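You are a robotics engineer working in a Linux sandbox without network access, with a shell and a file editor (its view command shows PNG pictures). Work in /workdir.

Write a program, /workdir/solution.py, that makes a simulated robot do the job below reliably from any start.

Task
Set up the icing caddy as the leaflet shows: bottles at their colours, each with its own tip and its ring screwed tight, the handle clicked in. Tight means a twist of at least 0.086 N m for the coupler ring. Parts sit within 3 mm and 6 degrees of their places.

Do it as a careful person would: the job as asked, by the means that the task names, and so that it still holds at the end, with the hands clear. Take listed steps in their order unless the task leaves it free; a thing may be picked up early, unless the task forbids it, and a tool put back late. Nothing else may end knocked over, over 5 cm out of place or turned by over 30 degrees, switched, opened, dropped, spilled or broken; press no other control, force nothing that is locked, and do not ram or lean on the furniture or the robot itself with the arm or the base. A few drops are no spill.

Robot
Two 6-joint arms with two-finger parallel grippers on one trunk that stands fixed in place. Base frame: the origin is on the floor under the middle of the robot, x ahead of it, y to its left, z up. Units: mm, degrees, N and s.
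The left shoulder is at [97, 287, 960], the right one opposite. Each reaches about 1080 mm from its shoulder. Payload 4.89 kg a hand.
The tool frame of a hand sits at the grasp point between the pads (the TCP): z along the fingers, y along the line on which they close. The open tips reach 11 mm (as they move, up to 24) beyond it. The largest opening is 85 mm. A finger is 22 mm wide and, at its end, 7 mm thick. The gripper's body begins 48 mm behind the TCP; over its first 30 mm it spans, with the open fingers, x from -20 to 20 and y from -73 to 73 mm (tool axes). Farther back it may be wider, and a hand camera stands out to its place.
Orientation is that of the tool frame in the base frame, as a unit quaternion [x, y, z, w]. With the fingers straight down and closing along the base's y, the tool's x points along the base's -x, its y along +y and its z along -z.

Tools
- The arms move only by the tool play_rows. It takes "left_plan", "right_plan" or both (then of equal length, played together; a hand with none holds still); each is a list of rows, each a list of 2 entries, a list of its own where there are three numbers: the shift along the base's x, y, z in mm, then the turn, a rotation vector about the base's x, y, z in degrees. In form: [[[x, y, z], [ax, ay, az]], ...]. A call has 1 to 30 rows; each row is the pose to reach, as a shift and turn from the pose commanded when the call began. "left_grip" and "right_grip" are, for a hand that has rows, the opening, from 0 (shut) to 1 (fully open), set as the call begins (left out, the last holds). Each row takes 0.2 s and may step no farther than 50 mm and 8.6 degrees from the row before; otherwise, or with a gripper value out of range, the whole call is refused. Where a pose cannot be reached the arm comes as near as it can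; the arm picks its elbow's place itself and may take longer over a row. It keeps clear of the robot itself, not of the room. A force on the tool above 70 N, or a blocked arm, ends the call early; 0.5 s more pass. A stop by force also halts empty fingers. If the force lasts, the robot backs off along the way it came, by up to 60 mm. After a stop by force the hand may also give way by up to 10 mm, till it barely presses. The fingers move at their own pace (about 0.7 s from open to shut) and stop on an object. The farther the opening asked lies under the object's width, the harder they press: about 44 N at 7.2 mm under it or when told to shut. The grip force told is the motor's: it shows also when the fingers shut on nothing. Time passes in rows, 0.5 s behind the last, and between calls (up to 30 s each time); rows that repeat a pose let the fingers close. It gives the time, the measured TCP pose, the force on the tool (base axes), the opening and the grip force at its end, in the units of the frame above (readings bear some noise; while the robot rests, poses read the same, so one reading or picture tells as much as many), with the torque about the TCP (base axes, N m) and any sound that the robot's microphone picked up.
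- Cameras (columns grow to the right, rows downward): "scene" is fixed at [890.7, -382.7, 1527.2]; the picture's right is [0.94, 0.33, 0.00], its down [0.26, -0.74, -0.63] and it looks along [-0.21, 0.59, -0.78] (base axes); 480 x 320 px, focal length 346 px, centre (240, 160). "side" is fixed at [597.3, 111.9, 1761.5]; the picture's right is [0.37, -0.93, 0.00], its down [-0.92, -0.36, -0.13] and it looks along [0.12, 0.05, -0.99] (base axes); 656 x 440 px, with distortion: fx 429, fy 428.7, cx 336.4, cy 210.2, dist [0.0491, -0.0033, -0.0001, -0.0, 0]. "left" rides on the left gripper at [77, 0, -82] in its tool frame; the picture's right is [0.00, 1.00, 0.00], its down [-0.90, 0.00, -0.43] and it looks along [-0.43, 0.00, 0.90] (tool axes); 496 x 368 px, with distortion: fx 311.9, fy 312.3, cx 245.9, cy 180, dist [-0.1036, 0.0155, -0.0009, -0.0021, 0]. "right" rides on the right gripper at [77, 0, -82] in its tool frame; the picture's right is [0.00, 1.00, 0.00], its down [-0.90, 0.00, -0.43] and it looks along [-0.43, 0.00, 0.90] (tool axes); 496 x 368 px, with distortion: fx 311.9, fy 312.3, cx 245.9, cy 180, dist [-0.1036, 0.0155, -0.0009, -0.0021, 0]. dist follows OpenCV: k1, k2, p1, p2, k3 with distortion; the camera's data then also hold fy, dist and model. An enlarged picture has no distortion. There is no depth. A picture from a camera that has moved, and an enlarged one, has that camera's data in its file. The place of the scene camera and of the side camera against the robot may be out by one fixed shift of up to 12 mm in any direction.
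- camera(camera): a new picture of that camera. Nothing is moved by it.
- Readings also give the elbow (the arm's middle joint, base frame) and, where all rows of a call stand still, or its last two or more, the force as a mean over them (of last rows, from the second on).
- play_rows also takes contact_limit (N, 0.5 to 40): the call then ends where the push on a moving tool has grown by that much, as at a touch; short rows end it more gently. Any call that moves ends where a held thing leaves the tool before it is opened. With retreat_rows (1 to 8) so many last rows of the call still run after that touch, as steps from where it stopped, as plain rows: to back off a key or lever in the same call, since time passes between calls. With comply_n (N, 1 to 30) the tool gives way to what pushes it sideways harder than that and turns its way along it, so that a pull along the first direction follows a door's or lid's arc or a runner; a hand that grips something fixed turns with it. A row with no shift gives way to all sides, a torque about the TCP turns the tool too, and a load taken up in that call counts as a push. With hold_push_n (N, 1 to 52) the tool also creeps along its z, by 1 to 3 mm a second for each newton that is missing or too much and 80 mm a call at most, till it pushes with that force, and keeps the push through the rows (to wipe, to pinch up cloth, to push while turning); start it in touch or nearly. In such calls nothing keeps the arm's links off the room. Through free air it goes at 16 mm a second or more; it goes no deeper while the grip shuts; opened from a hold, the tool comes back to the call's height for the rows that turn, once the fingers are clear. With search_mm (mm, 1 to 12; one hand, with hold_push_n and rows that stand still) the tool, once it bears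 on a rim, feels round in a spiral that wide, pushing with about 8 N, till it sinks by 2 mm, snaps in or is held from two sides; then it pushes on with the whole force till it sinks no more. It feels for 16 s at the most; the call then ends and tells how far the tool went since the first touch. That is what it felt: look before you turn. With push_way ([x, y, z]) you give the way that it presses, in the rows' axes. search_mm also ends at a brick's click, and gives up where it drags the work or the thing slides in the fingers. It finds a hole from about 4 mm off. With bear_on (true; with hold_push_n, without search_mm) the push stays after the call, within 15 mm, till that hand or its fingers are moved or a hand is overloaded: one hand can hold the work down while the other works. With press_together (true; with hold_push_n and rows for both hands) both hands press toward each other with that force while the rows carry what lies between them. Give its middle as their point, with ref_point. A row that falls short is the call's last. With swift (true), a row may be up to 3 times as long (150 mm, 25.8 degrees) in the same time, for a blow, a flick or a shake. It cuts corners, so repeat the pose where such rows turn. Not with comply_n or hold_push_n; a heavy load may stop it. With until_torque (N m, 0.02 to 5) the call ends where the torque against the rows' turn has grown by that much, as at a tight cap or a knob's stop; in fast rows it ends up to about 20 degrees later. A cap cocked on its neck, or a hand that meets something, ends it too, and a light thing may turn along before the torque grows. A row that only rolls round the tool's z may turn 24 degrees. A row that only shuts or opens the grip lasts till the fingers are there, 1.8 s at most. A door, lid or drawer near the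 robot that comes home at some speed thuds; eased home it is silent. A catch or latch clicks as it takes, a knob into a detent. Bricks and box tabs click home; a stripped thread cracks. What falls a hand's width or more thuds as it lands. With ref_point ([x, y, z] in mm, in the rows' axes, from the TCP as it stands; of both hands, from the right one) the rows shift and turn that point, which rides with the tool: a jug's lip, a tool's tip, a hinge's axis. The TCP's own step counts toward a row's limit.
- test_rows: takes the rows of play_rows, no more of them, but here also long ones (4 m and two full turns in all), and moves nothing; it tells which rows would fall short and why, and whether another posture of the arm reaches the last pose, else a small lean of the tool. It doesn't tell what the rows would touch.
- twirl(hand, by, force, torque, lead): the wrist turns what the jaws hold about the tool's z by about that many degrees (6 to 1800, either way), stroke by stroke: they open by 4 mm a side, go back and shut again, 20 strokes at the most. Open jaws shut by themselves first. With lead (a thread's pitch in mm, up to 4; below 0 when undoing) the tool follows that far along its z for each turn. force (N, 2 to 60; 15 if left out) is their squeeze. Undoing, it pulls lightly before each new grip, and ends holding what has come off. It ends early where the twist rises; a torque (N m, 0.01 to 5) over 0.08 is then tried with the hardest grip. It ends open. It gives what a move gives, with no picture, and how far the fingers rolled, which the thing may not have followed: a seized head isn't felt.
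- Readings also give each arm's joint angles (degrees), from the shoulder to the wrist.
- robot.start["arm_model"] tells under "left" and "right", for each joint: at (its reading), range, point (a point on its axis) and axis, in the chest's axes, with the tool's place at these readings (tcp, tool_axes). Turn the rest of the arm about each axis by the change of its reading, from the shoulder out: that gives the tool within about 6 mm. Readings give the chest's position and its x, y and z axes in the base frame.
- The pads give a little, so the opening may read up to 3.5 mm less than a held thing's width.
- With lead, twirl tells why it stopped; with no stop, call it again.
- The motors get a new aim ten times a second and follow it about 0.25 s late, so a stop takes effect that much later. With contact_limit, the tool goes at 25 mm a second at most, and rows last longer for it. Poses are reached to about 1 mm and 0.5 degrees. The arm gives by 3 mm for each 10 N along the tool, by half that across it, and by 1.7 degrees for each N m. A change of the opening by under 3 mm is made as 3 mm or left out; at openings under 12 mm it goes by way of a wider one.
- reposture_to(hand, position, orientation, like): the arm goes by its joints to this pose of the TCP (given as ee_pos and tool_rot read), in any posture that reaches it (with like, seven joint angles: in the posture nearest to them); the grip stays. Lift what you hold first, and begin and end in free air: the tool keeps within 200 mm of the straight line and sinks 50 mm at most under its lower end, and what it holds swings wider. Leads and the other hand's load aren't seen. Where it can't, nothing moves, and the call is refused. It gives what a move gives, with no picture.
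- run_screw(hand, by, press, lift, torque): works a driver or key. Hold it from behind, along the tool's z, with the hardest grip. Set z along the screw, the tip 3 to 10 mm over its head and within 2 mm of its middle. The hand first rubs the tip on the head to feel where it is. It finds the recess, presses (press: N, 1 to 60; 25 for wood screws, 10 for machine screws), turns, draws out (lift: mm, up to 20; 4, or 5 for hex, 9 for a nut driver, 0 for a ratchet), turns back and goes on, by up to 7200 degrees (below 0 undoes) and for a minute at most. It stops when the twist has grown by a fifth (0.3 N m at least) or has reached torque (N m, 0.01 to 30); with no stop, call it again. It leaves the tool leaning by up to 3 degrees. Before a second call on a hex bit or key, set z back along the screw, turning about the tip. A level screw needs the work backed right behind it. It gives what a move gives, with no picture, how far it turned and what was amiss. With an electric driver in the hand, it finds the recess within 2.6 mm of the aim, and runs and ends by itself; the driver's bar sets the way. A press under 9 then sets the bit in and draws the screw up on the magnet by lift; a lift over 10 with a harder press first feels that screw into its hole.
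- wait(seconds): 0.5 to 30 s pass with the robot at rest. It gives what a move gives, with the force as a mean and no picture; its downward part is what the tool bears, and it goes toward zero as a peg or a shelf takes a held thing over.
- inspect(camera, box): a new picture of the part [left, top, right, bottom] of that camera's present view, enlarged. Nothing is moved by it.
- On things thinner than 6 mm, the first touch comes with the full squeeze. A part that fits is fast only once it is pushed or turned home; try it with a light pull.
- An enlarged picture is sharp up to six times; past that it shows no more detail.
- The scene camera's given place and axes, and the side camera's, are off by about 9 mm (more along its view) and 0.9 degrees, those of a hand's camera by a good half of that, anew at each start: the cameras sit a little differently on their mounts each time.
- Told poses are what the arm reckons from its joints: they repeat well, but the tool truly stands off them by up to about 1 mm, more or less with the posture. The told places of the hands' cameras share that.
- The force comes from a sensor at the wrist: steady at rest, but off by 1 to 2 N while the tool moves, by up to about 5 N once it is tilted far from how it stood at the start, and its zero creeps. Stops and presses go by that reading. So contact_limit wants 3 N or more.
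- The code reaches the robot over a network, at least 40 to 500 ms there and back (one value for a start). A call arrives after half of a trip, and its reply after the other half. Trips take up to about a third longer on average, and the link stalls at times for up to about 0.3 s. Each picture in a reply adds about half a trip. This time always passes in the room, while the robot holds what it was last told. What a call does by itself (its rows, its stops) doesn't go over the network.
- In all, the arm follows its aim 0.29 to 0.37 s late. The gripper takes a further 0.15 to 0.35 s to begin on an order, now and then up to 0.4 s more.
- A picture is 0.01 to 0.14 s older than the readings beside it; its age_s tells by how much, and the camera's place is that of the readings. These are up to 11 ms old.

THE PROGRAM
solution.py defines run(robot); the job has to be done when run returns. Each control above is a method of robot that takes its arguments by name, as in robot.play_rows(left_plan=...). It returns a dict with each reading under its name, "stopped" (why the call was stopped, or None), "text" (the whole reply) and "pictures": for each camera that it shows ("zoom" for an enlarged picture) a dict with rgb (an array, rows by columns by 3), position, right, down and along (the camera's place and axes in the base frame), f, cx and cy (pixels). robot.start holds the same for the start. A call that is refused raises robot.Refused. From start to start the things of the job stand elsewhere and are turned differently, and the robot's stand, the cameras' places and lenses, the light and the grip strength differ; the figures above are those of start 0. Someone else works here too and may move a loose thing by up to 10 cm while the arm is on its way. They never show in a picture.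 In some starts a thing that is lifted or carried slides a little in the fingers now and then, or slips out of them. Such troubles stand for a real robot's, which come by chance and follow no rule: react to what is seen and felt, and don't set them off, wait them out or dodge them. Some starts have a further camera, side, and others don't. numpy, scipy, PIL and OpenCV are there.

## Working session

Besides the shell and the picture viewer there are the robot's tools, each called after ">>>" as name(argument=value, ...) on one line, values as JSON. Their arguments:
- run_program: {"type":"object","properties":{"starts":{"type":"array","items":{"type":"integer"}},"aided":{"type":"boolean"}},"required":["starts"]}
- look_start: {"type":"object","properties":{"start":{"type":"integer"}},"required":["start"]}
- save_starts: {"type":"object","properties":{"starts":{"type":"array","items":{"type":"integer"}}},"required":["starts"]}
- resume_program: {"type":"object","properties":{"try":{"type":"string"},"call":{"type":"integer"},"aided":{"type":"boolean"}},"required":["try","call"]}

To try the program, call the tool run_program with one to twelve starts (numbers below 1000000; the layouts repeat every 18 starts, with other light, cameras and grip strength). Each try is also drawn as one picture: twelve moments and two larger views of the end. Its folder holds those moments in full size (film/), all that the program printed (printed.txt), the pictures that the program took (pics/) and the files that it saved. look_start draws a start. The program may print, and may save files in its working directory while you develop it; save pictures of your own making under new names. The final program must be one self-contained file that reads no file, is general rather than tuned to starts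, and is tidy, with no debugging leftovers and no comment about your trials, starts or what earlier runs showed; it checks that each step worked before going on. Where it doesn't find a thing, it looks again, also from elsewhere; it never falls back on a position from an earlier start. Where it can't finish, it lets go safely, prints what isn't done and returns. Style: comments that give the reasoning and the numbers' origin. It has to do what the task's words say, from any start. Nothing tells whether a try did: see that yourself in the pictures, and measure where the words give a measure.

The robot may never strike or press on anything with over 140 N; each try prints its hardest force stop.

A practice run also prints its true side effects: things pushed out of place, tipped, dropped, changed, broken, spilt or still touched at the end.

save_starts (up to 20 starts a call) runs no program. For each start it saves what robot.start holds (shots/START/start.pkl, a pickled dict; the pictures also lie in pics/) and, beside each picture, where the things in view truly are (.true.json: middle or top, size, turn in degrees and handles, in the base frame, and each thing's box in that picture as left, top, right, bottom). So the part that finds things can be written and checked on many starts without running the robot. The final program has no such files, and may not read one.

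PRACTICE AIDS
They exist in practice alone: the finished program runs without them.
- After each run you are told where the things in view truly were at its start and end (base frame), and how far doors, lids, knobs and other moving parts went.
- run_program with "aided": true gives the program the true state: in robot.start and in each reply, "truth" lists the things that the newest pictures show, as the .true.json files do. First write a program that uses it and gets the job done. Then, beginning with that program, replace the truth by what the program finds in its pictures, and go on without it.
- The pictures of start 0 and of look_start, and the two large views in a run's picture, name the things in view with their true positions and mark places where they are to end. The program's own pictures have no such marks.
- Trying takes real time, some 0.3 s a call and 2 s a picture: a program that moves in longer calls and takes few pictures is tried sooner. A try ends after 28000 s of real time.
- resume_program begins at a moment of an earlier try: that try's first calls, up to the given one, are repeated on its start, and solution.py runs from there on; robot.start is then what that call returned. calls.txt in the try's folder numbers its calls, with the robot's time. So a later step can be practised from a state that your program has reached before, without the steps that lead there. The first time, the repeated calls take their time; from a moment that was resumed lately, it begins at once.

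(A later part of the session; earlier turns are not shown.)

```bash
cd /workdir && cat src/p2_view.py src/p4_arm.py
```

```text
# ---------------------------------------------------------------------------------------------
# The hand and its camera (tool frame)
# ---------------------------------------------------------------------------------------------

# From the robot's description: the camera's place, and how far it looks from the tool's z to the fingers.
CAMERA_TILT = 25.5
NOMINAL_MOUNT = shift(77, 0, -82) @ turn(Y, -CAMERA_TILT) @ turn(Z, 90)


def finger_reach(opening):
    """How far the fingers' ends lie beyond the TCP, felt on a flat top; they swing forward as they shut."""
    return np.interp(opening, (0, 20, 34, 45, 60, 85), (23.8, 24.1, 23.1, 21.8, 19.0, 10.8))


def finger_parts(opening):
    """Corners of each finger's pad, of the metal behind it and of its links."""
    inner, end = opening / 2, finger_reach(opening)
    pad = lattice((-11, 11), (inner, inner + 7), (end - 38, end))
    back = lattice((-8, 8), (inner + 7, inner + 14), (end - 40, end - 8))
    links = np.vstack([lattice((-19, 19), (inner + 1, inner + 16), (end - 37,)),
                       lattice((-15, 15), (inner + 32,), (end - 44,)),
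                       lattice((-19, 19), (8, 68), (-72,))])
    return [part * (1, side, 1) for part in (pad, back, links) for side in (-1, 1)]


def pad_edges(side):
    """The clear edges of a fully open finger's pad: of its light flank and of its dark face."""
    corners = np.array([(10.1, 50.0, -26), (10.1, 50.0, 9.1), (10.1, 43.1, 9.1), (10.1, 44.8, -26),
                        (10.1, 44.8, 9.1), (5.0, 43.1, 12.0), (-11.7, 43.1, 12.0), (-11.7, 43.1, -24)])
    corners *= (1, side, 1)
    return [line(corners[a], corners[b], 1.2) for a, b in ((0, 1), (1, 2), (3, 4), (5, 6), (6, 7))]


OPEN_PADS = Thing("pads", Shape([], (0, 0, 0), (0, 0, 0), 1, pad_edges(-1) + pad_edges(1)), np.eye(4))


class Eye:
    """What is learnt about one hand's camera: how it sits, and the bench's grey in its pictures."""

    def __init__(self):
        self.mount, self.grey, self.calibrated = NOMINAL_MOUNT, None, False


class View:
    """One picture from a hand, with the tool's pose and opening as it was taken."""

    def __init__(self, picture, tool, opening, eye):
        self.picture, self.rgb = picture, picture["rgb"]
        self.tool, self.opening, self.eye = tool, opening, eye
        self.focal = np.array([picture["f"], picture.get("fy", picture["f"])])
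        self.centre = np.array([picture["cx"], picture["cy"]]) - 0.5  # pixel 0 spans 0 to 1
        self.dist = picture.get("dist")
        self.size = np.array(self.rgb.shape[1::-1])
        self.cache, self.narrowed = {}, None

    def without(self, things, edges_of=()):
        """The same picture with things, or only their edges, masked out, to see what else is there."""
        other, mask = copy.copy(self), self.room_mask().copy()
        for thing in things:
            edges = thing.shape.edges(carry(inverse(thing.pose), self.pose[:3, 3]))[0]
            hull = self.hull(carry(thing.pose, edges))
            cv2.polylines(cv2.fillConvexPoly(mask, hull, 0), [hull], True, 0, 7)
        for thing in edges_of:
            for pixel in self.project(seen_edges(thing, self, edges_of)[0]).round().astype(int):
                cv2.circle(mask, pixel, 4, 0, -1)
        other.narrowed, other.cache = mask, collections.ChainMap({}, self.cache)
        return other

    @property
    def pose(self):
        return self.tool @ self.eye.mount

    def project(self, points, pose=None):
        """The points' pixels, by OpenCV's lens model."""
        local = carry(inverse(self.pose if pose is None else pose), points)
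        xy = local[..., :2] / np.maximum(local[..., 2:], 1.0)
        if self.dist is not None:
            k1, k2, p1, p2, k3 = self.dist
            x, y = xy[..., 0], xy[..., 1]
            r2 = np.minimum(x * x + y * y, 2.0)  # the polynomial holds only inside the picture
            radial = 1 + r2 * (k1 + r2 * (k2 + r2 * k3))
            xy = np.stack([x * radial + 2 * p1 * x * y + p2 * (r2 + 2 * x * x),
                           y * radial + p1 * (r2 + 2 * y * y) + 2 * p2 * x * y], -1)
        return xy * self.focal + self.centre

    def pixels_per_mm(self, point):
        return self.focal[0] / max(carry(inverse(self.pose), point)[2], 20.0)

    def cached(self, key, make):
        if key not in self.cache:
            self.cache[key] = make()
        return self.cache[key]

    def room_mask(self):
        """1 where the picture shows the room, 0 on the hand's own fingers and along the border."""
        def make():
            mask = np.ones(self.rgb.shape[:2], np.uint8)
            for part in [] if self.opening is None else finger_parts(self.opening):
                between = np.vstack([part * s + part[k] * (1 - s)
                                     for k in range(len(part)) for s in (0.33, 1)])
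                cv2.fillConvexPoly(mask, self.hull(carry(self.tool, between)), 0)
            margin = int(0.8 * self.pixels_per_mm(self.tool[:3, 3])) + 1
            return cv2.erode(mask, np.ones((2 * margin + 1,) * 2, np.uint8), borderValue=0)
        return self.cached(("room", self.eye.calibrated), make)

    def mask(self):
        return self.room_mask() if self.narrowed is None else self.narrowed

    def hull(self, points):
        return cv2.convexHull(self.project(points).clip(-5000, 5000).astype(np.int32))

    def shows(self, pixels):
        return sample(self.mask(), pixels) > 0

    def colour(self):
        """The picture in units of the bench's grey, which takes out brightness and colour cast."""
        return self.cached("colour", lambda: self.blurred(0.7))

    def blurred(self, blur):
        return cv2.GaussianBlur((self.rgb / self.eye.grey).astype("f4"), (0, 0), blur)

    def looks(self, name):
        """How much, from 0 to 1, each pixel looks like the named colour."""
        key = ("looks", name, name in ("busy", "calm") and self.narrowed is not None)
        return self.cached(key, lambda: colour_class(self, name).astype("f4"))

    def slopes(self, blur):
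        """The colour gradient's products (xx, xy, yy), scaled so that a step reads as its height."""
        def make():
            image = np.sqrt(self.blurred(blur)) * float(2.5 * np.hypot(blur, 0.8))
            gx, gy = (cv2.Sobel(image, -1, i, 1 - i) / 8 for i in (1, 0))
            products = np.dstack([(gx * gx).sum(2), (gx * gy).sum(2), (gy * gy).sum(2)])
            return products * self.room_mask()[..., None]
        return self.cached(("slopes", blur), make)


def ramp(values, none, full):
    return np.clip((values - none) / (full - none), 0, 1)


HUES = {"pink": -32, "green": 114, "blue": -155, "wood": 38, "gold": 48}  # measured on the parts


def colour_class(view, name):
    """Hue and saturation are taken from logarithms, where shade doesn't change them.

    Against the bench (brightness 0.8 to 1.4), white parts measure 1.5 to 2.7 and the black tip
    about 0.4. Coloured parts have a saturation of 0.3 to 1.1, grey ones of less than 0.15.
    """
    image = view.colour()
    red, green, blue = np.moveaxis(np.log(image + 0.01), -1, 0)
    bright, coloured = image.max(2), ramp(np.ptp([red, green, blue], axis=0), 0.16, 0.32)
    if name in HUES:
        hue = np.degrees(np.arctan2((green - blue) * 0.866, red - (green + blue) / 2))
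        return coloured * ramp(abs(wrap(hue - HUES[name])), 32, 18) * ramp(bright, 0.3, 0.5)
    if name in ("busy", "calm"):  # the silver tip mirrors the bench; only its sharp detail shows it
        xx, _, yy = np.moveaxis(view.slopes(1.0), -1, 0)
        busy = ramp(cv2.GaussianBlur(np.sqrt(xx + yy).clip(0, 0.4) * view.mask(), (0, 0), 2.5), 0.05, 0.2)
        return busy if name == "busy" else 1 - busy
    white = (1 - coloured) * ramp(bright, 1.3, 1.6)
    return {"white": white, "not white": 1 - white, "colourless": 1 - coloured,
            "black": ramp(bright, 0.65, 0.45),
            "silver": (1 - coloured) * ramp(bright, 0.3, 0.5) * ramp(bright, 2.1, 1.5),
            "clutter": np.maximum(ramp(bright, 1.6, 1.8), coloured * ramp(bright, 0.6, 0.8))}[name]


def sample(image, pixels):
    """The image's values at any array of pixel positions; 0 outside it."""
    flat = np.asarray(pixels, "f4").reshape(-1, 2).clip(-9, 9000)
    rows = np.resize(flat, (len(flat) // 1024 + 1, 1024, 2))  # remap wants a picture-like array
    values = cv2.remap(image, rows, None, cv2.INTER_LINEAR).reshape((-1,) + image.shape[2:])
    return values[:len(flat)].reshape(np.shape(pixels)[:-1] + image.shape[2:])


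# ---------------------------------------------------------------------------------------------
# Fitting a shape's edges to pictures
# ---------------------------------------------------------------------------------------------

SIGHT_STEPS = np.cumsum(np.linspace(0.8, 14, 22))  # finer near the edge, out to 160 mm


def hidden(points, eye, things):
    """Which points the things hide from a camera at `eye`."""
    way = points[:, None] + SIGHT_STEPS[:, None] * unit(eye - points)[:, None]
    result = np.zeros(len(points), bool)
    if len(points):
        low, high = way.min((0, 1)), way.max((0, 1))
        for thing in things:
            corners = carry(thing.pose, thing.shape.bounds)
            if np.all(corners.min(0) < high) and np.all(corners.max(0) > low):
                result |= (thing.distance(way, 0) < -0.2).any(1)
    return result


def seen_edges(thing, view, others=()):
    """The thing's edge points that the view should show, and their normals in the picture."""
    eye = view.pose[:3, 3]
    points, tangents = thing.shape.edges(carry(inverse(thing.pose), eye))
    points, tangents = carry(thing.pose, points), tangents @ thing.pose[:3, :3].T
    pixels = view.project(points)
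    along = view.project(points + 0.1 * tangents) - pixels
    keep = view.shows(pixels)
    keep[keep] = ~hidden(points[keep], eye, [thing, *others])
    return points[keep], unit(along[keep])[:, ::-1] * (1, -1)


def edge_evidence(view, pixels, normals, blur):
    """Near 1 on a clear edge of that direction, 0 on a plain surface, below 0 across an edge."""
    xx, xy, yy = np.moveaxis(sample(view.slopes(blur), pixels), -1, 0)
    across = xx * normals[:, 0] ** 2 + 2 * xy * normals[:, 0] * normals[:, 1] + yy * normals[:, 1] ** 2
    across, along = np.sqrt(np.maximum(across, 0)), np.sqrt(np.maximum(xx + yy - across, 0))
    grain = max(0.08 / blur, 0.04)  # a few times what plain bench shows at that blur
    return (across - along) / (across + along + grain)


def matches(thing, views, others, offsets, slack):
    """Mean edge evidence for the thing at each of the offsets, give or take `slack` mm."""
    total, count = np.zeros(len(offsets)), 10.0  # a few edge points alone are not to convince
    for view in views:
        points, normals = seen_edges(thing, view, others)
        if len(points):
            scale = view.pixels_per_mm(thing.middle)
            blur = 1.5 ** round(np.log(max(1.0, slack * scale)) / np.log(1.5))
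            # Points that crowd together, as on a rim seen edge on, share one vote.
            flat = view.project(points) / (scale * thing.shape.pitch)
            votes = 1 / np.exp(-2 * cdist(flat, flat, "sqeuclidean")).sum(1)
            total += edge_evidence(view, view.project(points + offsets[:, None]), normals, blur) @ votes
            count += votes.sum()
    return total / count


def match(thing, views, others=()):
    """Mean edge evidence for the thing just where it is."""
    return matches(thing, views, others, np.zeros((1, 3)), 0.4)[0]


def nearest_edges(view, pixels, normals, reach):
    """For each pixel, the way along its normal to the likeliest edge, and that edge's weight.

    A parabola through the steepest three samples places the edge to a part of a pixel. A step of
    0.08 of the bench's grey, about twice the grain, gets half weight.
    """
    steps = np.arange(-np.ceil(reach) - 2, np.ceil(reach) + 2.1, 0.5)
    across = pixels[:, None] + steps[:, None] * normals[:, None]
    aside = normals[:, None, ::-1] * (1.5, -1.5)
    profile = sum(sample(view.colour(), across + k * aside) for k in (-1, 0, 1)) / 3
    slope = np.linalg.norm(profile[:, 4:] - profile[:, :-4], axis=-1)
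    slope *= view.shows(across)[:, 2:-2]
    steps = steps[2:-2]
    inner = slope[:, 1:-1]
    peaks = np.sqrt(inner) * (inner >= slope[:, :-2]) * (inner > slope[:, 2:])
    k = 1 + np.argmax(peaks * np.exp(-(steps[1:-1] / reach) ** 2), 1)
    before, top, after = (slope[np.arange(len(k)), k + d] for d in (-1, 0, 1))
    between = np.clip(0.5 * (after - before) / np.maximum(2 * top - before - after, 1e-6), -1, 1)
    return steps[k] + 0.5 * between, peaks.any(1) * top ** 2 / (top ** 2 + 0.08 ** 2)


def nudge(pose, ways, amounts, pivot):
    """The pose moved along and turned about axes: `ways` holds (is it a turn, axis) pairs."""
    for (turns, axis), amount in zip(ways, amounts):
        pose = (turn(axis, amount, pivot) if turns else shift(amount * axis)) @ pose
    return pose


SLIDE = [(False, X), (False, Y)]
SWIVEL = SLIDE + [(True, Z)]
RISE = [(False, Z)]
TILT = [(True, X), (True, Y)]
ANY_WAY = SWIVEL + RISE + TILT


def edge_equations(thing, view, ways, mount_ways, others, within):
    """Per edge point: how it moves with each way, how far the picture's edge is, and a weight."""
    points, normals = seen_edges(thing, view, others)
    if not len(points):
        return np.zeros((0, len(ways) + len(mount_ways) + 2))
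    pixels = view.project(points)
    reach = max(within * view.pixels_per_mm(thing.middle), 1.5)
    miss, weight = nearest_edges(view, pixels, normals, reach)
    moved = [view.project(carry(nudge(np.eye(4), [way], [0.01], thing.middle), points)) for way in ways]
    moved += [view.project(points, view.pose @ nudge(np.eye(4), [way], [0.01], 0 * Z))
              for way in mount_ways]
    rates = [((m - pixels) * normals).sum(1) / 0.01 for m in moved]
    return np.column_stack([np.array(rates + [miss]).T / reach, weight])


def solve_robustly(equations):
    """Least squares with Cauchy weights, so that stray edges lose their say.

    A little damping keeps still whatever the pictures don't determine.
    """
    rates, misses, weights = equations[:, :-2], equations[:, -2], equations[:, -1]
    step = np.zeros(rates.shape[1])
    for _ in range(5):
        w = weights / (1 + ((misses - rates @ step) / 0.35) ** 2)
        step = np.linalg.solve(rates.T @ (w[:, None] * rates) + 0.02 * np.eye(len(step)),
                               rates.T @ (w * misses))
    return step


def fit(thing, views, ways, others=(), reach=3.0):
    """The thing moved, in the given ways, until its edges lie on the pictures' edges.

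    Edges are sought within `reach` mm, then ever nearer.
    """
    for within in np.geomspace(reach, 0.6, 7) if views else ():
        step = solve_robustly(np.vstack([edge_equations(thing, view, ways, [], others, within)
                                         for view in views]))
        thing = thing.at(nudge(thing.pose, ways, step, thing.middle))
    return thing


def finger_gauge(views):
    """A picture of the open fingers alone, in the tool's frame: the room blurs away in the median."""
    alone = dict(views[0].picture, rgb=np.median([view.rgb for view in views], 0))
    return View(alone, np.eye(4), None, views[0].eye)


def calibrate_on_fingers(views):
    """Shifts the camera's mount till the pads are where the pictures show them."""
    pads, gauge, eye = OPEN_PADS, finger_gauge(views), views[0].eye
    offsets = lattice(*[np.arange(-18, 18.1, 1.5)] * 3)  # thrice the error that the mount may have
    seen = pads.at(shift(offsets[np.argmax(matches(pads, [gauge], (), offsets, slack=0.8))]))
    seen = fit(seen, [gauge], SLIDE + RISE, reach=1.5)
    eye.mount, eye.calibrated = inverse(seen.pose) @ eye.mount, True
    return match(pads, [gauge])


def calibrate_on_thing(thing, views, gauge_views, others=()):
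    """Solves for the whole mount and an upright thing's pose together; returns the thing.

    The pads fix where the camera is; the thing, seen from well-turned poses, fixes how it is turned.
    """
    pads, gauge, ways = OPEN_PADS, finger_gauge(gauge_views), SWIVEL + RISE
    for within in np.geomspace(4, 0.6, 9):
        on_pads = edge_equations(pads, gauge, ways, ANY_WAY, (), min(within, 1))
        on_pads[:, :len(ways)] = 0
        step = solve_robustly(np.vstack(
            [on_pads] + [edge_equations(thing, view, ways, ANY_WAY, others, within) for view in views]))
        thing = thing.at(nudge(thing.pose, ways, step[:len(ways)], thing.middle))
        gauge.eye.mount = gauge.eye.mount @ nudge(np.eye(4), ANY_WAY, step[len(ways):], 0 * Z)
    return thing



# ---------------------------------------------------------------------------------------------
# The arms
# ---------------------------------------------------------------------------------------------

class Setback(Exception):
    """A step didn't go as planned. It is tried again after a fresh look at the bench."""


# Link lengths, from the joint positions in robot.start["arm_model"].
UPPER_ARM, FOREARM, WRIST_ASIDE, WRIST_LINK, WRIST_TO_TCP = 425.0, 392.2, 134.0, 100.0, 242.0
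LONGEST_SPAN = 814.5   # shoulder to wrist, with the elbow still bent by 9 degrees
SPIN_LIMIT = 168.0     # the last joint ends at 175 degrees either way
OPEN = 85.0
DOWN = turn(Y, 180)    # fingers straight down, the camera on the robot's side
PARKED = {"left": shift(480, 350, 1080) @ DOWN, "right": shift(400, -450, 1080) @ DOWN}  # off the bench


def hand_balls(opening):
    """Balls (x, y, z, radius) that fill the hand; those away from the pads include a margin."""
    y, end = opening / 2, finger_reach(opening)
    finger = np.vstack([
        lattice((-10, 0, 10), (y + 1, y + 6.5), (end - 1,), (1,)),
        lattice((-7, 0, 7), (y + 3.75,), end - np.array([5, 13, 22, 32]), (4,)),
        lattice((0,), (y + 7.5,), end - np.array([16, 26, 36]), (6.5,)),
        lattice((-10, 10), (y + 10,), (end - 46,), (10,)),
        lattice((0,), (y + 22,), (end - 48,), (12,)),
        lattice((0,), (y / 2 + 36,), (end / 2 - 58,), (17,)),
        lattice((0,), (18, 50), (-72,), (24,))])
    body = lattice((0,), (0,), (-112, -155, -198), (45,))
    return np.vstack([finger, finger * (1, -1, 1, 1), body,
                      [(-38, 0, -103, 24), (55, 0, -118, 20), (81, 0, -101, 27)]])  # plug, camera


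class Posture:
    """Where the joints are, elbow up, for each of a stack of tool poses."""
    RADII = np.array([55] * 5 + [45] * 4 + [55])  # of the balls that fill wrist, forearm and elbow

    def __init__(self, arm, tools):
        x, z = tools[:, :3, 0], tools[:, :3, 2]
        centre = tools[:, :3, 3] - WRIST_TO_TCP * z
        flat = (centre - arm.shoulder)[:, :2]
        self.pan = np.arctan2(flat[:, 1], flat[:, 0]) + arm.sign * np.arcsin(
            np.minimum(WRIST_ASIDE / np.linalg.norm(flat, axis=1), 1))
        self.out = np.c_[np.cos(self.pan), np.sin(self.pan), 0 * self.pan]
        left = np.cross(Z, self.out)
        link, aside = unit(np.cross(z, left)), arm.sign * left
        corner = centre - WRIST_LINK * link
        wrist = corner + WRIST_ASIDE * aside
        self.span = np.linalg.norm(wrist - arm.shoulder, axis=1)
        along = np.minimum((self.span + (UPPER_ARM ** 2 - FOREARM ** 2) / self.span) / 2, UPPER_ARM)
        straight = unit(wrist - arm.shoulder)
        elbow = (arm.shoulder + along[:, None] * straight
                 + np.sqrt(UPPER_ARM ** 2 - along ** 2)[:, None] * np.cross(straight, left))
        self.spin = np.degrees(np.arctan2((np.cross(x, link) * z).sum(1), -(x * link).sum(1)))
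        # With the tool nearly along the elbow's axis, the wrist would have to flip.
        self.sound = (abs(self.spin) < SPIN_LIMIT) & (abs((z * left).sum(1)) < 0.88) & (self.span > 330)
        self.balls = np.stack([centre, centre + 25 * link, corner, corner - 15 * aside, wrist + 12 * aside]
                              + [wrist + share * (elbow - wrist) for share in (0.2, 0.4, 0.6, 0.8, 1)], 1)


def between(a, b, step=45.0, twist=None):
    """Poses from a (left out) to b, at most `step` mm and 6 degrees apart.

    That keeps inside a row's limits of 50 mm and 8.6 degrees. The turn is split into a tilt and a
    `twist` about the vertical, so what is upright at both ends stays upright on the way.
    """
    if twist is None:
        twist = rotation_vector(b @ inverse(a))[2]
    tilt, way = rotation_vector(turn(Z, -twist) @ b @ inverse(a)), (b - a)[:3, 3]
    count = int(max(np.linalg.norm(way) / step, np.hypot(twist, np.linalg.norm(tilt)) / 6)) + 1
    shares = np.arange(1, count + 1)[:, None] / count
    turns = (Rotation.from_rotvec(shares * twist * Z, degrees=True)
             * Rotation.from_rotvec(shares * tilt, degrees=True)).as_matrix()
    return [frame(axes @ a[:3, :3], a[:3, 3] + share * way) for axes, share in zip(turns, shares)]


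class Arm:
    """One arm's moves and readings, and the pictures of its hand."""

    def __init__(self, robot, side):
        self.robot, self.side, self.sign = robot, side, 1 if side == "left" else -1
        self.shoulder = np.add(robot.start["chest position"], robot.start["arm_model"][side]["point"][0])
        self.lens, self.eye = robot.start["pictures"][side], Eye()
        idle = PARKED["right" if side == "left" else "left"][:3, 3]
        self.other_hand = Bar(idle + 60 * Z, idle + 400 * Z, 120)
        self.load = None  # what the fingers hold, posed in the tool's frame
        self.read(robot.start)

    def read(self, reply):
        """Takes over a reply's readings; returns why its call was stopped, or None."""
        self.pose = frame(Rotation.from_quat(reply[self.side + "_tool_rot"]).as_matrix(),
                          reply[self.side + "_ee_pos"])
        self.opening, self.squeeze = reply[self.side + "_grip_width"], reply[self.side + "_grasp_force"]
        self.force, self.torque = (np.array(reply[f"{self.side}_wrist_{key}"]) for key in ("force", "torque"))
        self.heard = "heard" in reply["text"]
        return reply["stopped"]

    @property
    def held(self):
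        return self.load.at(self.pose @ self.load.pose)

    def play(self, poses, opening=None, step=45.0, **how):
        """Takes the tool through the poses; returns why it was stopped, or None."""
        poses = [pose for a, b in zip([self.pose, *poses], poses) for pose in between(a, b, step)]
        if opening is not None:
            how[self.side + "_grip"] = float(np.clip(opening / OPEN, 0, 1))
        for first in range(0, len(poses), 28):  # a call takes 30 rows; 28 stay under half a turn
            how[self.side + "_plan"] = [
                [(pose - self.pose)[:3, 3].tolist(), rotation_vector(pose @ inverse(self.pose)).tolist()]
                for pose in poses[first:first + 28]]
            stopped = self.read(self.robot.play_rows(**how))
            if stopped:
                return stopped
        return None

    def go(self, poses, opening=None, step=45.0, within=3.0):
        """A move through free air that has to end within so many mm of its last pose."""
        goal = poses[-1]
        for _ in range(3):
            stopped = self.play([*poses, goal, goal], opening, step)  # the repeats let the arm settle
            if stopped:
                raise Setback(f"the {self.side} arm was stopped: {stopped}")
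            miss = max(np.linalg.norm((goal - self.pose)[:3, 3]),
                       2 * np.linalg.norm(rotation_vector(goal @ inverse(self.pose))))
            if miss < within:
                return
            poses, opening = [], None
        if miss > 4:
            raise Setback(f"the {self.side} arm fell short of its aim")

    def feel(self, goal, newtons, step=4.0):
        """A slow move that ends at the first touch; tells whether there was one."""
        return bool(self.play([goal], step=step, contact_limit=newtons))

    def nudge(self, motion):
        """A small motion from the pose last commanded, which adds to a push that is already on."""
        row = [(motion @ self.pose - self.pose)[:3, 3].tolist(), rotation_vector(motion).tolist()]
        return self.read(self.robot.play_rows(**{self.side + "_plan": [row] * 4}))

    def grip(self, opening):
        self.read(self.robot.play_rows(**{self.side + "_plan": [[[0, 0, 0], [0, 0, 0]]],
                                          self.side + "_grip": float(np.clip(opening / OPEN, 0, 1))}))

    def picture(self, close_on=None, margin=12.0):
        """A view from this hand: the whole one, or one enlarged round a thing."""
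        if close_on is None:
            picture = self.robot.camera(camera=self.side)["pictures"][self.side]
        else:
            wide = View(self.lens, self.pose, self.opening, self.eye)
            pixels = wide.project(carry(close_on.pose, close_on.shape.bounds)).clip(0, wide.size)
            needed = np.ptp(pixels, axis=0) + 2 * margin * wide.pixels_per_mm(close_on.middle)
            size = wide.size * np.clip((needed / wide.size).max(), 1 / 6, 1)  # sharp up to six times
            low = np.clip((pixels.min(0) + pixels.max(0) - size) / 2, 0, wide.size - size)
            box = np.r_[low, low + size].astype(int).tolist()
            picture = self.robot.inspect(camera=self.side, box=box)["pictures"]["zoom"]
        # The picture's axes tell the tool's turn more finely than the rounded quaternion does.
        axes = Rotation.from_matrix(np.c_[picture["right"], picture["down"], picture["along"]]).as_matrix()
        return View(picture, frame(axes @ NOMINAL_MOUNT[:3, :3].T, self.pose[:3, 3]), self.opening, self.eye)
```

```bash
cd /workdir && cat src/p6_bench.py; cat src/z_dev.py
```

```text
# ---------------------------------------------------------------------------------------------
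# Looking over the bench
# ---------------------------------------------------------------------------------------------

SEARCH_AREA = (550, -420), (1250, 700)  # what the arms can work on, ahead of the trunk
# Overlapping wide views of that area (x, y, z, yaw, lean), from above the hands' starting height.
STATIONS = [(700, 330, 1080, 10, 0), (850, 340, 1050, 65, 5), (820, 300, 1040, 5, 5),
            (800, 130, 1040, -10, 5), (760, -30, 1030, -20, 10), (660, -30, 1070, -10, 0),
            (680, 160, 1080, 0, 0)]
# Views from the right hand that differ enough for the room to blur away behind its fingers.
RIGHT_STATIONS = [(650, -100, 1060, 0, 0), (720, -100, 1060, 25, 0), (790, -100, 1060, 10, 0),
                  (700, -100, 1060, 50, 0), (640, -100, 1060, 35, 0)]
COLOURS = ("blue", "pink", "green")  # the outer pockets first, while there is room between them
# The leaflet's steps in order. Each names its parts, what they go on and where on that.
STEPS = [{f"{colour} bottle": ("caddy", shift(POCKET_X[colour], 0, POCKET_FLOOR)) for colour in COLOURS},
         {f"{TIP_OF[colour]} tip": (f"{colour} bottle", shift(0, 0, NECK_TOP)) for colour in COLOURS},
         {f"{colour} ring": (f"{colour} bottle", shift(0, 0, RING_STARTS)) for colour in COLOURS},
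         {"handle": ("caddy", shift(0, 0, CADDY_TOP - LEG_DEPTH))}]
SEATS = {name: seat for step in STEPS for name, seat in step.items()}
FURNISHINGS = ("caddy", "leaflet", "rest", "rack")
BOTTLE_NAMES, RING_NAMES = ([f"{colour} {part}" for colour in POCKET_X] for part in ("bottle", "ring"))
TIP_NAMES = ["black tip", "gold tip", "silver tip"]
# A model that lies on the real thing scores 0.35 to 0.8. At the best wrong place of a whole search
# it scores up to 0.27, and at one given place that is empty about 0.
FOUND, FOUND_ANY_WAY, PRESENT = 0.3, 0.35, 0.2


class Bench(Room):
    """The room as the hands' cameras show it."""

    def __init__(self, left, right):
        super().__init__()
        self.left, self.right = left, right
        self.fitted = set()  # the parts that sit in the caddy and move with it
        self.surveys = 0
        self.ground = None   # corners of an area that is known to be bench

    def rise(self, arm):
        """Straight up to about the hands' starting height, where nothing on the bench is in the way.

        A wrist that is between the shelf's boards has to come out sideways first.
        """
        (clear,) = self.tucked_in(arm, [arm.pose])
        if clear[1, 3] < arm.pose[1, 3] - 3:
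            arm.go([clear], step=20)
        height = max(1030 - arm.pose[2, 3], 0)
        if height:
            arm.go(list(self.tucked_in(arm, between(arm.pose, shift(0, 0, height) @ arm.pose, 30))))

    def park(self, arm):
        if np.linalg.norm((PARKED[arm.side] - arm.pose)[:3, 3]) > 10:
            self.fly(arm, PARKED[arm.side])

    def fly(self, arm, goal):
        """An empty hand's move above everything, for when the bench isn't known."""
        self.rise(arm)
        arm.go(thinned(self.tucked_in(arm, between(arm.pose, goal, 15, safe_twist(arm, goal)))), OPEN)

    def wide_views(self, arm, tools):
        views = []
        for tool in tools:
            self.fly(arm, tool)
            views.append(arm.picture())
        return views

    def calibrate(self, views):
        """Bare bench fills most of the pictures' upper half, so that half's median is its grey."""
        eye = views[0].eye
        eye.grey = np.median(np.vstack([view.rgb[20:200, 60:-60].reshape(-1, 3) for view in views]), 0)
        if calibrate_on_fingers(views) < 0.4:
            eye.mount, eye.calibrated = NOMINAL_MOUNT, False
            raise Setback("a hand's camera doesn't show its fingers clearly")

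    def calibrate_right(self):
        """The right hand only sets parts down on the bench, and for that its fingers are gauge enough."""
        self.park(self.left)
        self.calibrate(self.wide_views(self.right, [shift(spot[:3]) @ looking(*spot[3:])
                                                    for spot in RIGHT_STATIONS]))

    def find_caddy(self, overview):
        """The first time, the bench's height is taken from where the views agree on the caddy."""
        (kind,), level = kinds("caddy"), self.level
        if level is None:
            level = max(range(660, 841, 12), key=lambda z: max(
                [score for score, _ in overview.candidates(kind, z)], default=0))
        found = find(kind, overview.views, overview, level, [], True)
        if not found or found[0][0] < 0.12:
            raise Setback("the caddy isn't in sight")
        return fit(found[0][1], overview.views, SWIVEL + RISE, reach=8)

    def survey(self):
        """Finds everything anew; each survey looks from somewhat other places than the last."""
        arm, angle = self.left, 2.4 * self.surveys  # the golden angle never repeats
        aside = min(self.surveys, 1) * np.array([25 * np.cos(angle) - 15, 40 * np.sin(angle) - 20, 0])
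        self.surveys += 1
        self.park(self.right)
        views = self.wide_views(arm, [shift(aside + spot[:3]) @ looking(*spot[3:]) for spot in STATIONS])
        if not arm.eye.calibrated:
            self.calibrate(views)
        caddy = self.find_caddy(Overview(views, *SEARCH_AREA))
        views += self.wide_views(arm, [aimed_at(caddy.middle, yaw, 0, 370) for yaw in (-75, 75)])
        if self.level is None:
            caddy = calibrate_on_thing(caddy, views, views)
        self.things = {name: thing for name, thing in self.things.items()
                       if name in self.fitted or name in FURNISHINGS}
        self.move_caddy(caddy)
        if match(caddy, views, self.others("caddy")) < FOUND:
            raise Setback("the caddy isn't clearly seen")
        if self.level is None:
            self.level = caddy.pose[2, 3]
        overview = Overview(views, *SEARCH_AREA)
        for name in FURNISHINGS[1:]:
            self.find_furnishing(*kinds(name), overview)
        for name in SEATS:
            if name in self.fitted:
                self.check_fitted(name, views)
            elif self.clutter and name != "handle" and SEATS[name][0] in self.fitted | {"caddy"}:
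                self.check_seat(name, views)
        self.find_parts(overview)

    def move_caddy(self, caddy):
        """The caddy stands loose; what sits in it goes along."""
        for name in self.fitted:
            self.things[name] = self.things[name].at(
                caddy.pose @ inverse(self.things["caddy"].pose) @ self.things[name].pose)
        self.things["caddy"] = caddy

    def unoccupied(self, overview, *names):
        """The cells that no known thing, but for the named ones, stands on."""
        points = overview.points(self.level + 6)
        return np.all([thing.distance(points, 10) > (-1 if thing.shape is RACK else 5)
                       for thing in self.others(*names)], 0)

    def find_furnishing(self, kind, overview):
        """One that was seen before is sought near there, and taken to be there if it is hidden."""
        allowed = self.unoccupied(overview, kind.name)
        if kind.name in self.things:  # someone may have moved it by up to 100 mm
            allowed &= np.linalg.norm(overview.cells - self.things[kind.name].pose[:2, 3], axis=-1) < 130
        found = find(kind, overview.views, overview, self.level, self.others(kind.name), allowed)
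        if found and found[0][0] > FOUND:
            self.things[kind.name] = found[0][1]
        elif kind.name not in self.things:
            raise Setback(f"the {kind.name} isn't in sight")

    def check_fitted(self, name, views):
        """A part that isn't seen in its place, even from near by, is sought like a loose one."""
        thing, others = self.things[name], self.others(name)
        if match(thing, views, others) < FOUND:
            views = self.close_views(self.left, thing, 3)
            thing = fit(thing, views, SLIDE + RISE, others)
            if match(thing, views, others) > PRESENT:
                self.things[name] = thing
            else:
                self.fitted.remove(name)
                del self.things[name]

    def seat_of(self, name):
        base, seat = SEATS[name]
        return self.things[base].pose @ seat

    def check_seat(self, name, views):
        """A part that slipped may have dropped into its place, or askew onto it."""
        seated = Thing(name, kinds(name)[0].shape, self.seat_of(name))
        if match(seated, views, self.others()) > 0.18 and self.look_for(name, seated.middle):
            thing = self.things[name]
            if np.linalg.norm(thing.middle - seated.middle) < 3.5 and thing.tilt < 6:
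                self.things[name] = seated.at(shift(thing.middle - seated.middle) @ seated.pose)
                self.fitted.add(name)

    def missing(self, names):
        return [name for name in names if name not in self.things]

    def find_parts(self, overview):
        """Large things first, since they hide the small ones and explain away their own edges."""
        views, small = overview.views, self.missing(RING_NAMES + TIP_NAMES)
        for name in self.missing(BOTTLE_NAMES + RING_NAMES):
            allowed = self.unoccupied(overview)
            found = find(kinds(name)[0], views, overview, self.level, self.others(), allowed)
            if found and found[0][0] > FOUND:
                self.things[name] = found[0][1]
        if "handle" not in self.fitted:
            self.find_handle(views)
        if self.ground is None:
            self.ground = np.vstack([carry(thing.pose, thing.shape.bounds)[:, :2]
                                     for thing in self.others("leaflet")])
            # The handle's rest stands at the bench's left end; beyond that, a shelf is in the way.
            self.wall = self.things["rest"].middle[1] + 95
        self.clutter = Clutter(overview.without(self.others()), self.level)
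        for name in self.missing(BOTTLE_NAMES):
            self.find_stray(name, overview)
            self.clutter = Clutter(overview.without(self.others()), self.level)
        doubtful = {name: self.find_small(name, overview) for name in small}
        for name in self.missing(small):
            self.find_stray(name, overview)
        for name in self.missing(small):  # a tip that mirrors the bench shows only part of its outline
            self.things.update({name: thing for score, thing in doubtful[name][:1]
                                if score > PRESENT and not taken(thing, self.others())})

    def find_handle(self, views):
        """The handle stands in the two holes of its rest."""
        handle = Thing("handle", HANDLE, self.things["rest"].pose @ shift(0, 0, REST_FLOOR))
        handle = fit(handle, views, SWIVEL, self.others())
        if match(handle, views, self.others()) > FOUND:
            self.things["handle"] = handle

    def beyond_ground(self, overview):
        """For each cell, how far it lies outside the area that is known to be bench."""
        inside = np.zeros(overview.cells.shape[:2], np.uint8)
        corners = ((self.ground - overview.low) / overview.CELL).astype(np.int32)
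        cv2.fillConvexPoly(inside, cv2.convexHull(corners[:, ::-1].copy()), 1)
        return -depth_inside(inside > 0)

    def open_ground(self, overview, shape):
        """The cells where a part may have come to rest. A bottle not yet found passes for clutter."""
        return ((self.beyond_ground(overview) < 200) & (overview.cells[..., 1] < self.wall)
                & ((self.clutter.inside < -12) | (shape is BOTTLE)))

    def find_small(self, name, overview):
        """A ring or tip is too small in the wide views to be sure of, so likely ones get a closer look.

        Returns the fits that weren't good enough to go by, best first.
        """
        self.things.pop(name, None)
        others, views, doubtful = self.others(), overview.views, []
        overview = overview.without(others)
        allowed = self.unoccupied(overview) & self.open_ground(overview, kinds(name)[0].shape)
        found = [entry for kind in kinds(name)
                 for entry in find(kind, views, overview, self.level, others, allowed, count=4)]
        for _, thing in apart(found)[:5]:
            self.things[name] = thing
            close = self.close_views(self.left, thing, 2, margin=22)
            del self.things[name]
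            base = np.r_[thing.middle[:2], self.level]
            levels = (0, RACK_TOP) if self.things["rack"].distance(base[None])[0] < 12 else (0,)
            fits = []
            for kind in kinds(name):
                poses = [shift(base + level * Z) @ stance for level in levels for stance in kind.stances]
                edges, thing = settle(kind, poses, close, others, span=14, tries=6)
                fits.append((edges * np.sqrt(colour_agreement(kind.skin, thing, close, others)), thing))
            score, thing = best_first(fits)[0]
            if not mistaken(thing, close, others):
                if score > FOUND:
                    self.things[name] = thing
                    break
                doubtful.append((score, thing))
        return best_first(doubtful)

    def stray_places(self, name, overview):
        """Places on or beside other things where the part's colour and unexplained edges show."""
        shape, others, colour = kinds(name)[0].shape, self.others(), name.split()[0]
        large = [thing for thing in others if thing.shape in (CADDY, RACK, REST, BOTTLE, HANDLE)]
        openings = Thing("openings", CADDY_OPENINGS, self.things["caddy"].pose)
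        overview = overview.without([thing for thing in others if thing not in large], large + [openings])
        colours, width = {BOTTLE: ([colour], 54), RING: (["white", "busy"], 20)}.get(
            shape, ([colour, "busy"], 20))
        heights = self.level + np.arange(8, 125, 8)  # up to the top of a bottle in the caddy
        points = np.stack([overview.points(z) for z in heights], 2)
        gap = np.min([thing.distance(points) for thing in others], 0)
        score = (overview.blobs(colours, width, heights) * self.open_ground(overview, shape)[..., None]
                 * (gap > 3) * (gap < shape.box.half.max() + 8))
        peaks = (score == ndimage.maximum_filter(score, (9, 9, 7))) & (score > 0.1)
        return list(points[peaks][np.argsort(-score[peaks])])

    def find_stray(self, name, overview):
        """A part that isn't on the bare bench may lie on, or lean against, something else."""
        kind, family = kinds(name)[0], next(step for step in STEPS if name in step)
        over_caddy = self.things["caddy"].distance(overview.points(self.level + 20)) < 15
        found = find(kind, overview.views, overview, self.level + CADDY_TOP, self.others(), over_caddy)
        on_caddy = [thing.middle for score, thing in found if score > FOUND]
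        seats = [carry(self.seat_of(other), kind.shape.box.centre) for other in family
                 if other not in self.fitted and SEATS[other][0] in self.fitted]
        places = self.stray_places(name, overview)
        for point in on_caddy + places[:2] + seats + places[2:6]:
            if self.look_for(name, point):
                return

    def look_for(self, name, point):
        """Whether three close views show the part near the point, in whatever pose."""
        kind, others = kinds(name)[0], self.others()
        self.things[name] = Thing(name, kind.shape, shift(point - kind.shape.box.centre))
        views = self.close_views(self.left, self.things[name], 3, margin=26)
        fits = best_first(tumble(kind, point, views, others))
        del self.things[name]
        if fits and fits[0][0] > FOUND_ANY_WAY and not mistaken(fits[0][1], views, others):
            self.things[name] = fits[0][1]
        return name in self.things

    def travel(self, arm, goal, opening=None):
        """One arm goes to the goal by a clear route, while the other is parked."""
        self.park(self.right if arm is self.left else self.left)
        arm.go(self.route(arm, goal, arm.opening if opening is None else opening), opening)

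    def close_views(self, arm, thing, count, margin=12.0):
        views = []
        for tool in self.viewpoints(arm, thing, count):
            self.travel(arm, tool, OPEN)
            views.append(arm.picture(thing, margin))
        return views

    def hiding(self, arm, name):
        """All that may hide the named thing from the arm's camera."""
        return self.others(name) + ([arm.held] if arm.load else [])

    def in_sight(self, arm, name):
        """Whether the camera has 300 mm of the thing's edges in view, enough to tell its pose."""
        thing, view = self.things[name], View(arm.lens, arm.pose, arm.opening, arm.eye)
        return len(seen_edges(thing, view, self.hiding(arm, name))[0]) * thing.shape.pitch > 300

    def refit(self, arm, name, ways=SWIVEL):
        """The named thing as an enlarged picture from here shows it, if it is still about there."""
        known, others = self.things[name], self.hiding(arm, name)
        views, offsets = [arm.picture(known)], lattice(*[np.arange(-6, 6.1, 1.5)] * 2, (0,))
        # Highlights and shadows make edges too, so each mm from the known place counts against a fit.
        scores = matches(known, views, others, offsets, slack=0.9) - 0.004 * np.linalg.norm(offsets, axis=1)
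        reach = 2 + 0.02 * known.shape.box.half.max()
        fits = [fit(known.at(shift(offset) @ known.pose), views, ways, others, reach)
                for offset in (0 * X, offsets[scores.argmax()])]
        thing = max(fits, key=lambda thing: match(thing, views, others)
                    - 0.01 * np.linalg.norm(thing.middle - known.middle))
        if match(thing, views, others) < PRESENT:
            raise Setback(f"the {name} isn't where it was")
        if name == "caddy":
            self.move_caddy(thing)
        self.things[name] = thing
        return thing

    def free_spots(self, count, near, pull):
        """Places on the bench with room round them; a mm from `near` counts as `pull` mm less room."""
        overview = Overview([], *SEARCH_AREA)
        points = overview.points(self.level + 10)
        room = np.min([thing.distance(points, 0) for thing in self.others() + [self.clutter]], 0)
        score = np.minimum(room, 90) - pull * np.linalg.norm(overview.cells - near[:2], axis=-1)
        score[(self.beyond_ground(overview) > -10) | (room < 35)] = -np.inf
        spots = []
        while len(spots) < count and np.isfinite(score).any():
            spot = overview.cells[np.unravel_index(score.argmax(), score.shape)]
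            spots.append(np.r_[spot, self.level])
            score[np.linalg.norm(overview.cells - spot, axis=-1) < 70] = -np.inf
        return spots


# ======================================= DEV ONLY =======================================
import time as _time, pickle as _pickle
np.set_printoptions(precision=1, suppress=True, linewidth=200)
_S = dict(n=0, t=0.0, views=[], truth=None, calls=0)
def heading(v): return np.degrees(np.arctan2(v[1], v[0]))
def _pose(p):
    return f"{p[:3,3]} tilt {angle_between(p[:3,2],Z):.1f} hd {heading(p[:3,0]):.1f}"
_print = print
class _Stuck(BaseException): pass
_LOG = open('log.txt', 'w')
def print(*a):
    import sys, traceback
    if sys.exception() is not None and not isinstance(sys.exception(), Setback): _print(traceback.format_exc()[-900:]); _log(traceback.format_exc())
    _S['same'] = _S.get('same', 0) + 1 if a == _S.get('said') and 'forced' not in a[0] else 0; _S['said'] = a
    if _S['same'] >= 2: _print(*a, 'STUCK'); _log('STUCK', *a); raise _Stuck
    _print(f"[{_S['t']:.0f}]", *a); _print(f"[{_S['t']:.0f}] >>>", *a, file=_LOG, flush=True)
def _log(*a): _print(f"[{_S['t']:.0f}]", *a, file=_LOG, flush=True)
def _draw(view, things, others, tag):
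    if view.eye.grey is None: return
    im = np.clip(view.rgb / view.eye.grey * 95, 0, 255).astype(np.uint8)[:, :, ::-1].copy()
    for t in things:
        p, n = seen_edges(t, view, [o for o in others if o.name != t.name])
        for u in view.project(p): cv2.circle(im, tuple((u * 8).astype(int)), 6, (0, 0, 255), -1, cv2.LINE_AA, 3)
    _S['n'] += 1
    cv2.putText(im, f"{_S['n']} t{_S['t']:.0f} {tag}", (3, 14), 0, 0.5, (0, 255, 255), 1)
    cv2.imwrite(f"d{_S['n']:03d}.jpg", im)
def _wrap(owner, name, before=None, after=None):
    old = owner[name] if isinstance(owner, dict) else getattr(owner, name)
    def new(*a, **k):
        if before: before(*a, **k)
        r = old(*a, **k)
        if after: after(r, *a, **k)
        return r
    if isinstance(owner, dict): owner[name] = new
    else: setattr(owner, name, new)
def _read(r, arm, reply):
    _S['t'] = reply['time_s']
    extra = [l[:150] for l in reply['text'].split('\n') if l and not l.startswith(('time_s', 'left_', 'right_', 'chest', 'left joints allow', 'right joints allow', 'stopped in row', 'stops so far'))]
    st = reply['stopped']
    if (st or extra) and reply['time_s'] > 0:
        _log('   ', arm.side[0], arm.pose[:3, 3], 'F', arm.force, 'Tz', arm.torque[2], 'w', arm.opening, 'g', arm.squeeze, '|', 'touch' if st and 'as much as was asked' in st else (st or '')[:110], extra or '')
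_wrap(Arm, 'read', after=_read)
def _pic(v, arm, *a, **k):
    _S['last'] = v
    if len(_S['views']) < 400: _S['views'].append(dict(t=_S['t'], side=arm.side, pic={k: x for k, x in v.picture.items()}, tool=v.tool, opening=v.opening, load=None if arm.load is None else (arm.load.name, arm.load.pose), truth=_S['truth'], things={n: t.pose for n, t in _S['job'].bench.things.items()}))
_wrap(Arm, 'picture', after=_pic)
_wrap(Job, '__init__', after=lambda r, job, robot: _S.update(job=job))
def _surveyed(r, b):
    _log('survey', b.surveys, 'level', round(b.level, 1), 'wall', round(b.wall), 'mount', (b.left.eye.mount - NOMINAL_MOUNT)[:3, 3], 'cpu', round(_time.process_time()))
    _log('     ', '; '.join(f"{n} {t.middle.round()}" + (f" tilt {t.tilt:.0f}" if t.tilt > 5 and n != 'leaflet' else '') for n, t in b.things.items() if n not in b.fitted))
_wrap(Bench, 'survey', after=_surveyed)
_wrap(globals(), 'find', after=lambda r, kind, *a, **k: _S.setdefault('finds', []).append(f"{kind.name}:" + '/'.join(f'{s:.2f}' for s, _ in r[:3])))
_wrap(Bench, 'find_parts', after=lambda r, *a: _log('     ', ' '.join(_S.pop('finds', []))))
def _agree(r, thing, views, others):
    if len(views) == 2:
        c = max(colour_agreement(k.skin, thing, views, others) for k in kinds(thing.name))
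        _log('  close', thing.name, thing.middle, 'tilt', round(thing.tilt), f'edges {match(thing, views, others):.2f} colour {c:.2f}', 'MISTAKEN' if r else '')
        for v in views[:1 if 'ring' in thing.name else 2]: _draw(v, [thing], others, 'close ' + thing.name)
    elif r: _log('  MISTAKEN', thing.name)
_wrap(globals(), 'mistaken', after=_agree)
_old_refit = Bench.refit
def _refit(b, arm, name, *a, **k):
    old = b.things[name]
    try:
        return _old_refit(b, arm, name, *a, **k)
    finally:
        new = b.things.get(name, old); o = b.hiding(arm, name)
        _log('  refit', name, 'd', new.middle - old.middle, 'turn', rotation_vector(new.pose @ inverse(old.pose)), f"m {match(new, [_S['last']], o):.2f}", f"#{_S['n']+1}")
        _draw(_S['last'], [new], o, 'refit ' + name)
Bench.refit = _refit
def _truth_of(thing):
    if not _S['truth']: return None
    key = {'handle': 'caddy handle', 'caddy': 'icing caddy'}.get(thing.name) or ('ring' if 'ring' in thing.name else thing.name.replace(' ', ' icing '))
    c = [t for t in _S['truth'] if key in t['name']]
    return min(c, key=lambda t: np.linalg.norm(t['centre'] - thing.middle)) if c else None
_old_ml = Job.measure_load
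def _ml(job, arm):
    expected = arm.load
    _old_ml(job, arm)
    r, new = arm.load, arm.held; t = _truth_of(new)
    tr = '' if t is None else f"TRUE d {carry(inverse(arm.pose), t['centre']) - r.middle} tilt {t['tilt']} (believed {new.tilt:.0f})"
    _log('  in hand', r.name, 'd', r.middle - expected.middle, 'turn', rotation_vector(r.pose @ inverse(expected.pose)), f"m {match(expected.at(arm.pose @ expected.pose), [_S['last']]):.2f}->{match(new, [_S['last']]):.2f}", 'w', arm.opening, 'g', arm.squeeze, f"#{_S['n']+1}", tr)
    _draw(_S['last'], [new], [], 'load ' + r.name)
Job.measure_load = _ml
_wrap(Bench, 'check_fitted', before=lambda b, name, views: _S.setdefault('finds', []).append(f"<{name} {match(b.things[name], views, b.others(name)):.2f}>"), after=lambda r, b, name, views: name in b.fitted or _log('UNFITTED', name))
class _Robot:
    def __init__(s, r): s.r = r; s.start = r.start; s.Refused = r.Refused
    def __getattr__(s, n):
        def call(**k):
            o = getattr(s.r, n)(**k)
            if o.get('truth') and o.get('pictures'): _S['truth'] = o['truth']
            return o
        return call
_wrap(Job, 'take', before=lambda job, t: _log('TAKE', t.thing.name, t.arm.side, f'cost {t.cost:.1f} open {t.grasp.opening} lean {angle_between(t.tool[:3,2],-Z):.0f} yaw {wrap(heading(t.tool[:3,0])-180):.0f} -> lean {angle_between((t.goal@t.grasp.pose)[:3,2],-Z):.0f} yaw {wrap(heading((t.goal@t.grasp.pose)[:3,0])-180):.0f}', t.goal[:3, 3]))
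_wrap(Job, 'lower', after=lambda r, job, arm, *a: _log(f'  lowered {r:.1f}'))
_wrap(Job, 'screw', before=lambda job, name: _log('SCREW', name))
_DROP = {}#DROP
def _drop(r, job, t):
    name, arm = t.thing.name, t.arm
    rng = _S.setdefault('rng', np.random.default_rng(int(job.left.lens['rgb'].sum()) % 99991))
    if name in _S.setdefault('dropped', set()) or rng.random() >= _DROP.get(name.split()[-1], 0): return
    _S['dropped'].add(name)
    route = job.bench.route(arm, shift(0, 0, HOVER) @ t.goal @ inverse(arm.load.pose), arm.opening)
    way = np.cumsum([np.linalg.norm((b - a)[:3, 3]) for a, b in zip([arm.pose, *route], route)])
    if 'late' in _DROP and t.goal[2, 3] > job.bench.level + 5:
        back = rng.uniform(-50, _DROP['late'])
        k = min(int(np.searchsorted(way, way[-1] - back)), len(route) - 1)
        if back < 0: route = route + [shift(0, 0, back * (0.5 if 'bottle' in name else 1) * (0.3 if 'ring' in name else 1)) @ route[-1]] * 2; k = len(route) - 1
    else: k = min(int(np.searchsorted(way, rng.uniform(0, _DROP.get('way', 200)))), len(route) - 1)
    if k: arm.go(route[:k])
    arm.load = None
    _log('FORCED DROP', name, arm.pose[:3, 3])
    arm.play(route[k:k + 1], arm.opening + 12); arm.grip(arm.opening + 3)
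    raise Setback('forced drop')
_wrap(Job, 'take', after=_drop)
def _tumbled(r, kind, point, views, others):
    if not r: _log('  tumble', kind.name, point, 'nothing'); return
    s, t = apart(r)[0]; tr = _truth_of(t)
    _log('  tumble', kind.name, 'seed', point.round(), '->', t.middle, f'tilt {t.tilt:.0f} score {s:.2f}', f"#{_S['n']+1}", tr and f"TRUE {tr['centre']} {tr['tilt']}")
    for v in views[:2]: _draw(v, [t], others, 'tumble ' + kind.name)
_wrap(globals(), 'tumble', after=_tumbled)
_wrap(Bench, 'check_seat', after=lambda r, b, name, views: name in b.fitted and _log('ADOPTED', name))
def _lost(r, b):
    for n in SEATS:
        if n not in b.things:
            _S['lost'] = _S.get('lost', 0) + 1
            key = 'caddy handle' if n == 'handle' else 'ring' if 'ring' in n else n.replace(' ', ' icing ')
            _log('LOST', n, [(t['centre'], t['tilt']) for t in _S['truth'] or [] if key in t['name']])
_wrap(Bench, 'survey', after=_lost)
_old_run = run
def run(robot):
    try:
        _old_run(_Robot(robot))
    except _Stuck:
        pass
    finally:
        j = _S['job']
        _log('end cpu', round(_time.process_time()))
        for v in _S['views']: v['pic']['rgb'] = cv2.imencode('.png', v['pic']['rgb'])[1]
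        _pickle.dump(dict(views=_S['views'], eyes={a.side: (a.eye.mount, a.eye.grey) for a in (j.left, j.right)}, level=j.bench.level), open('dev.pkl', 'wb'))
```

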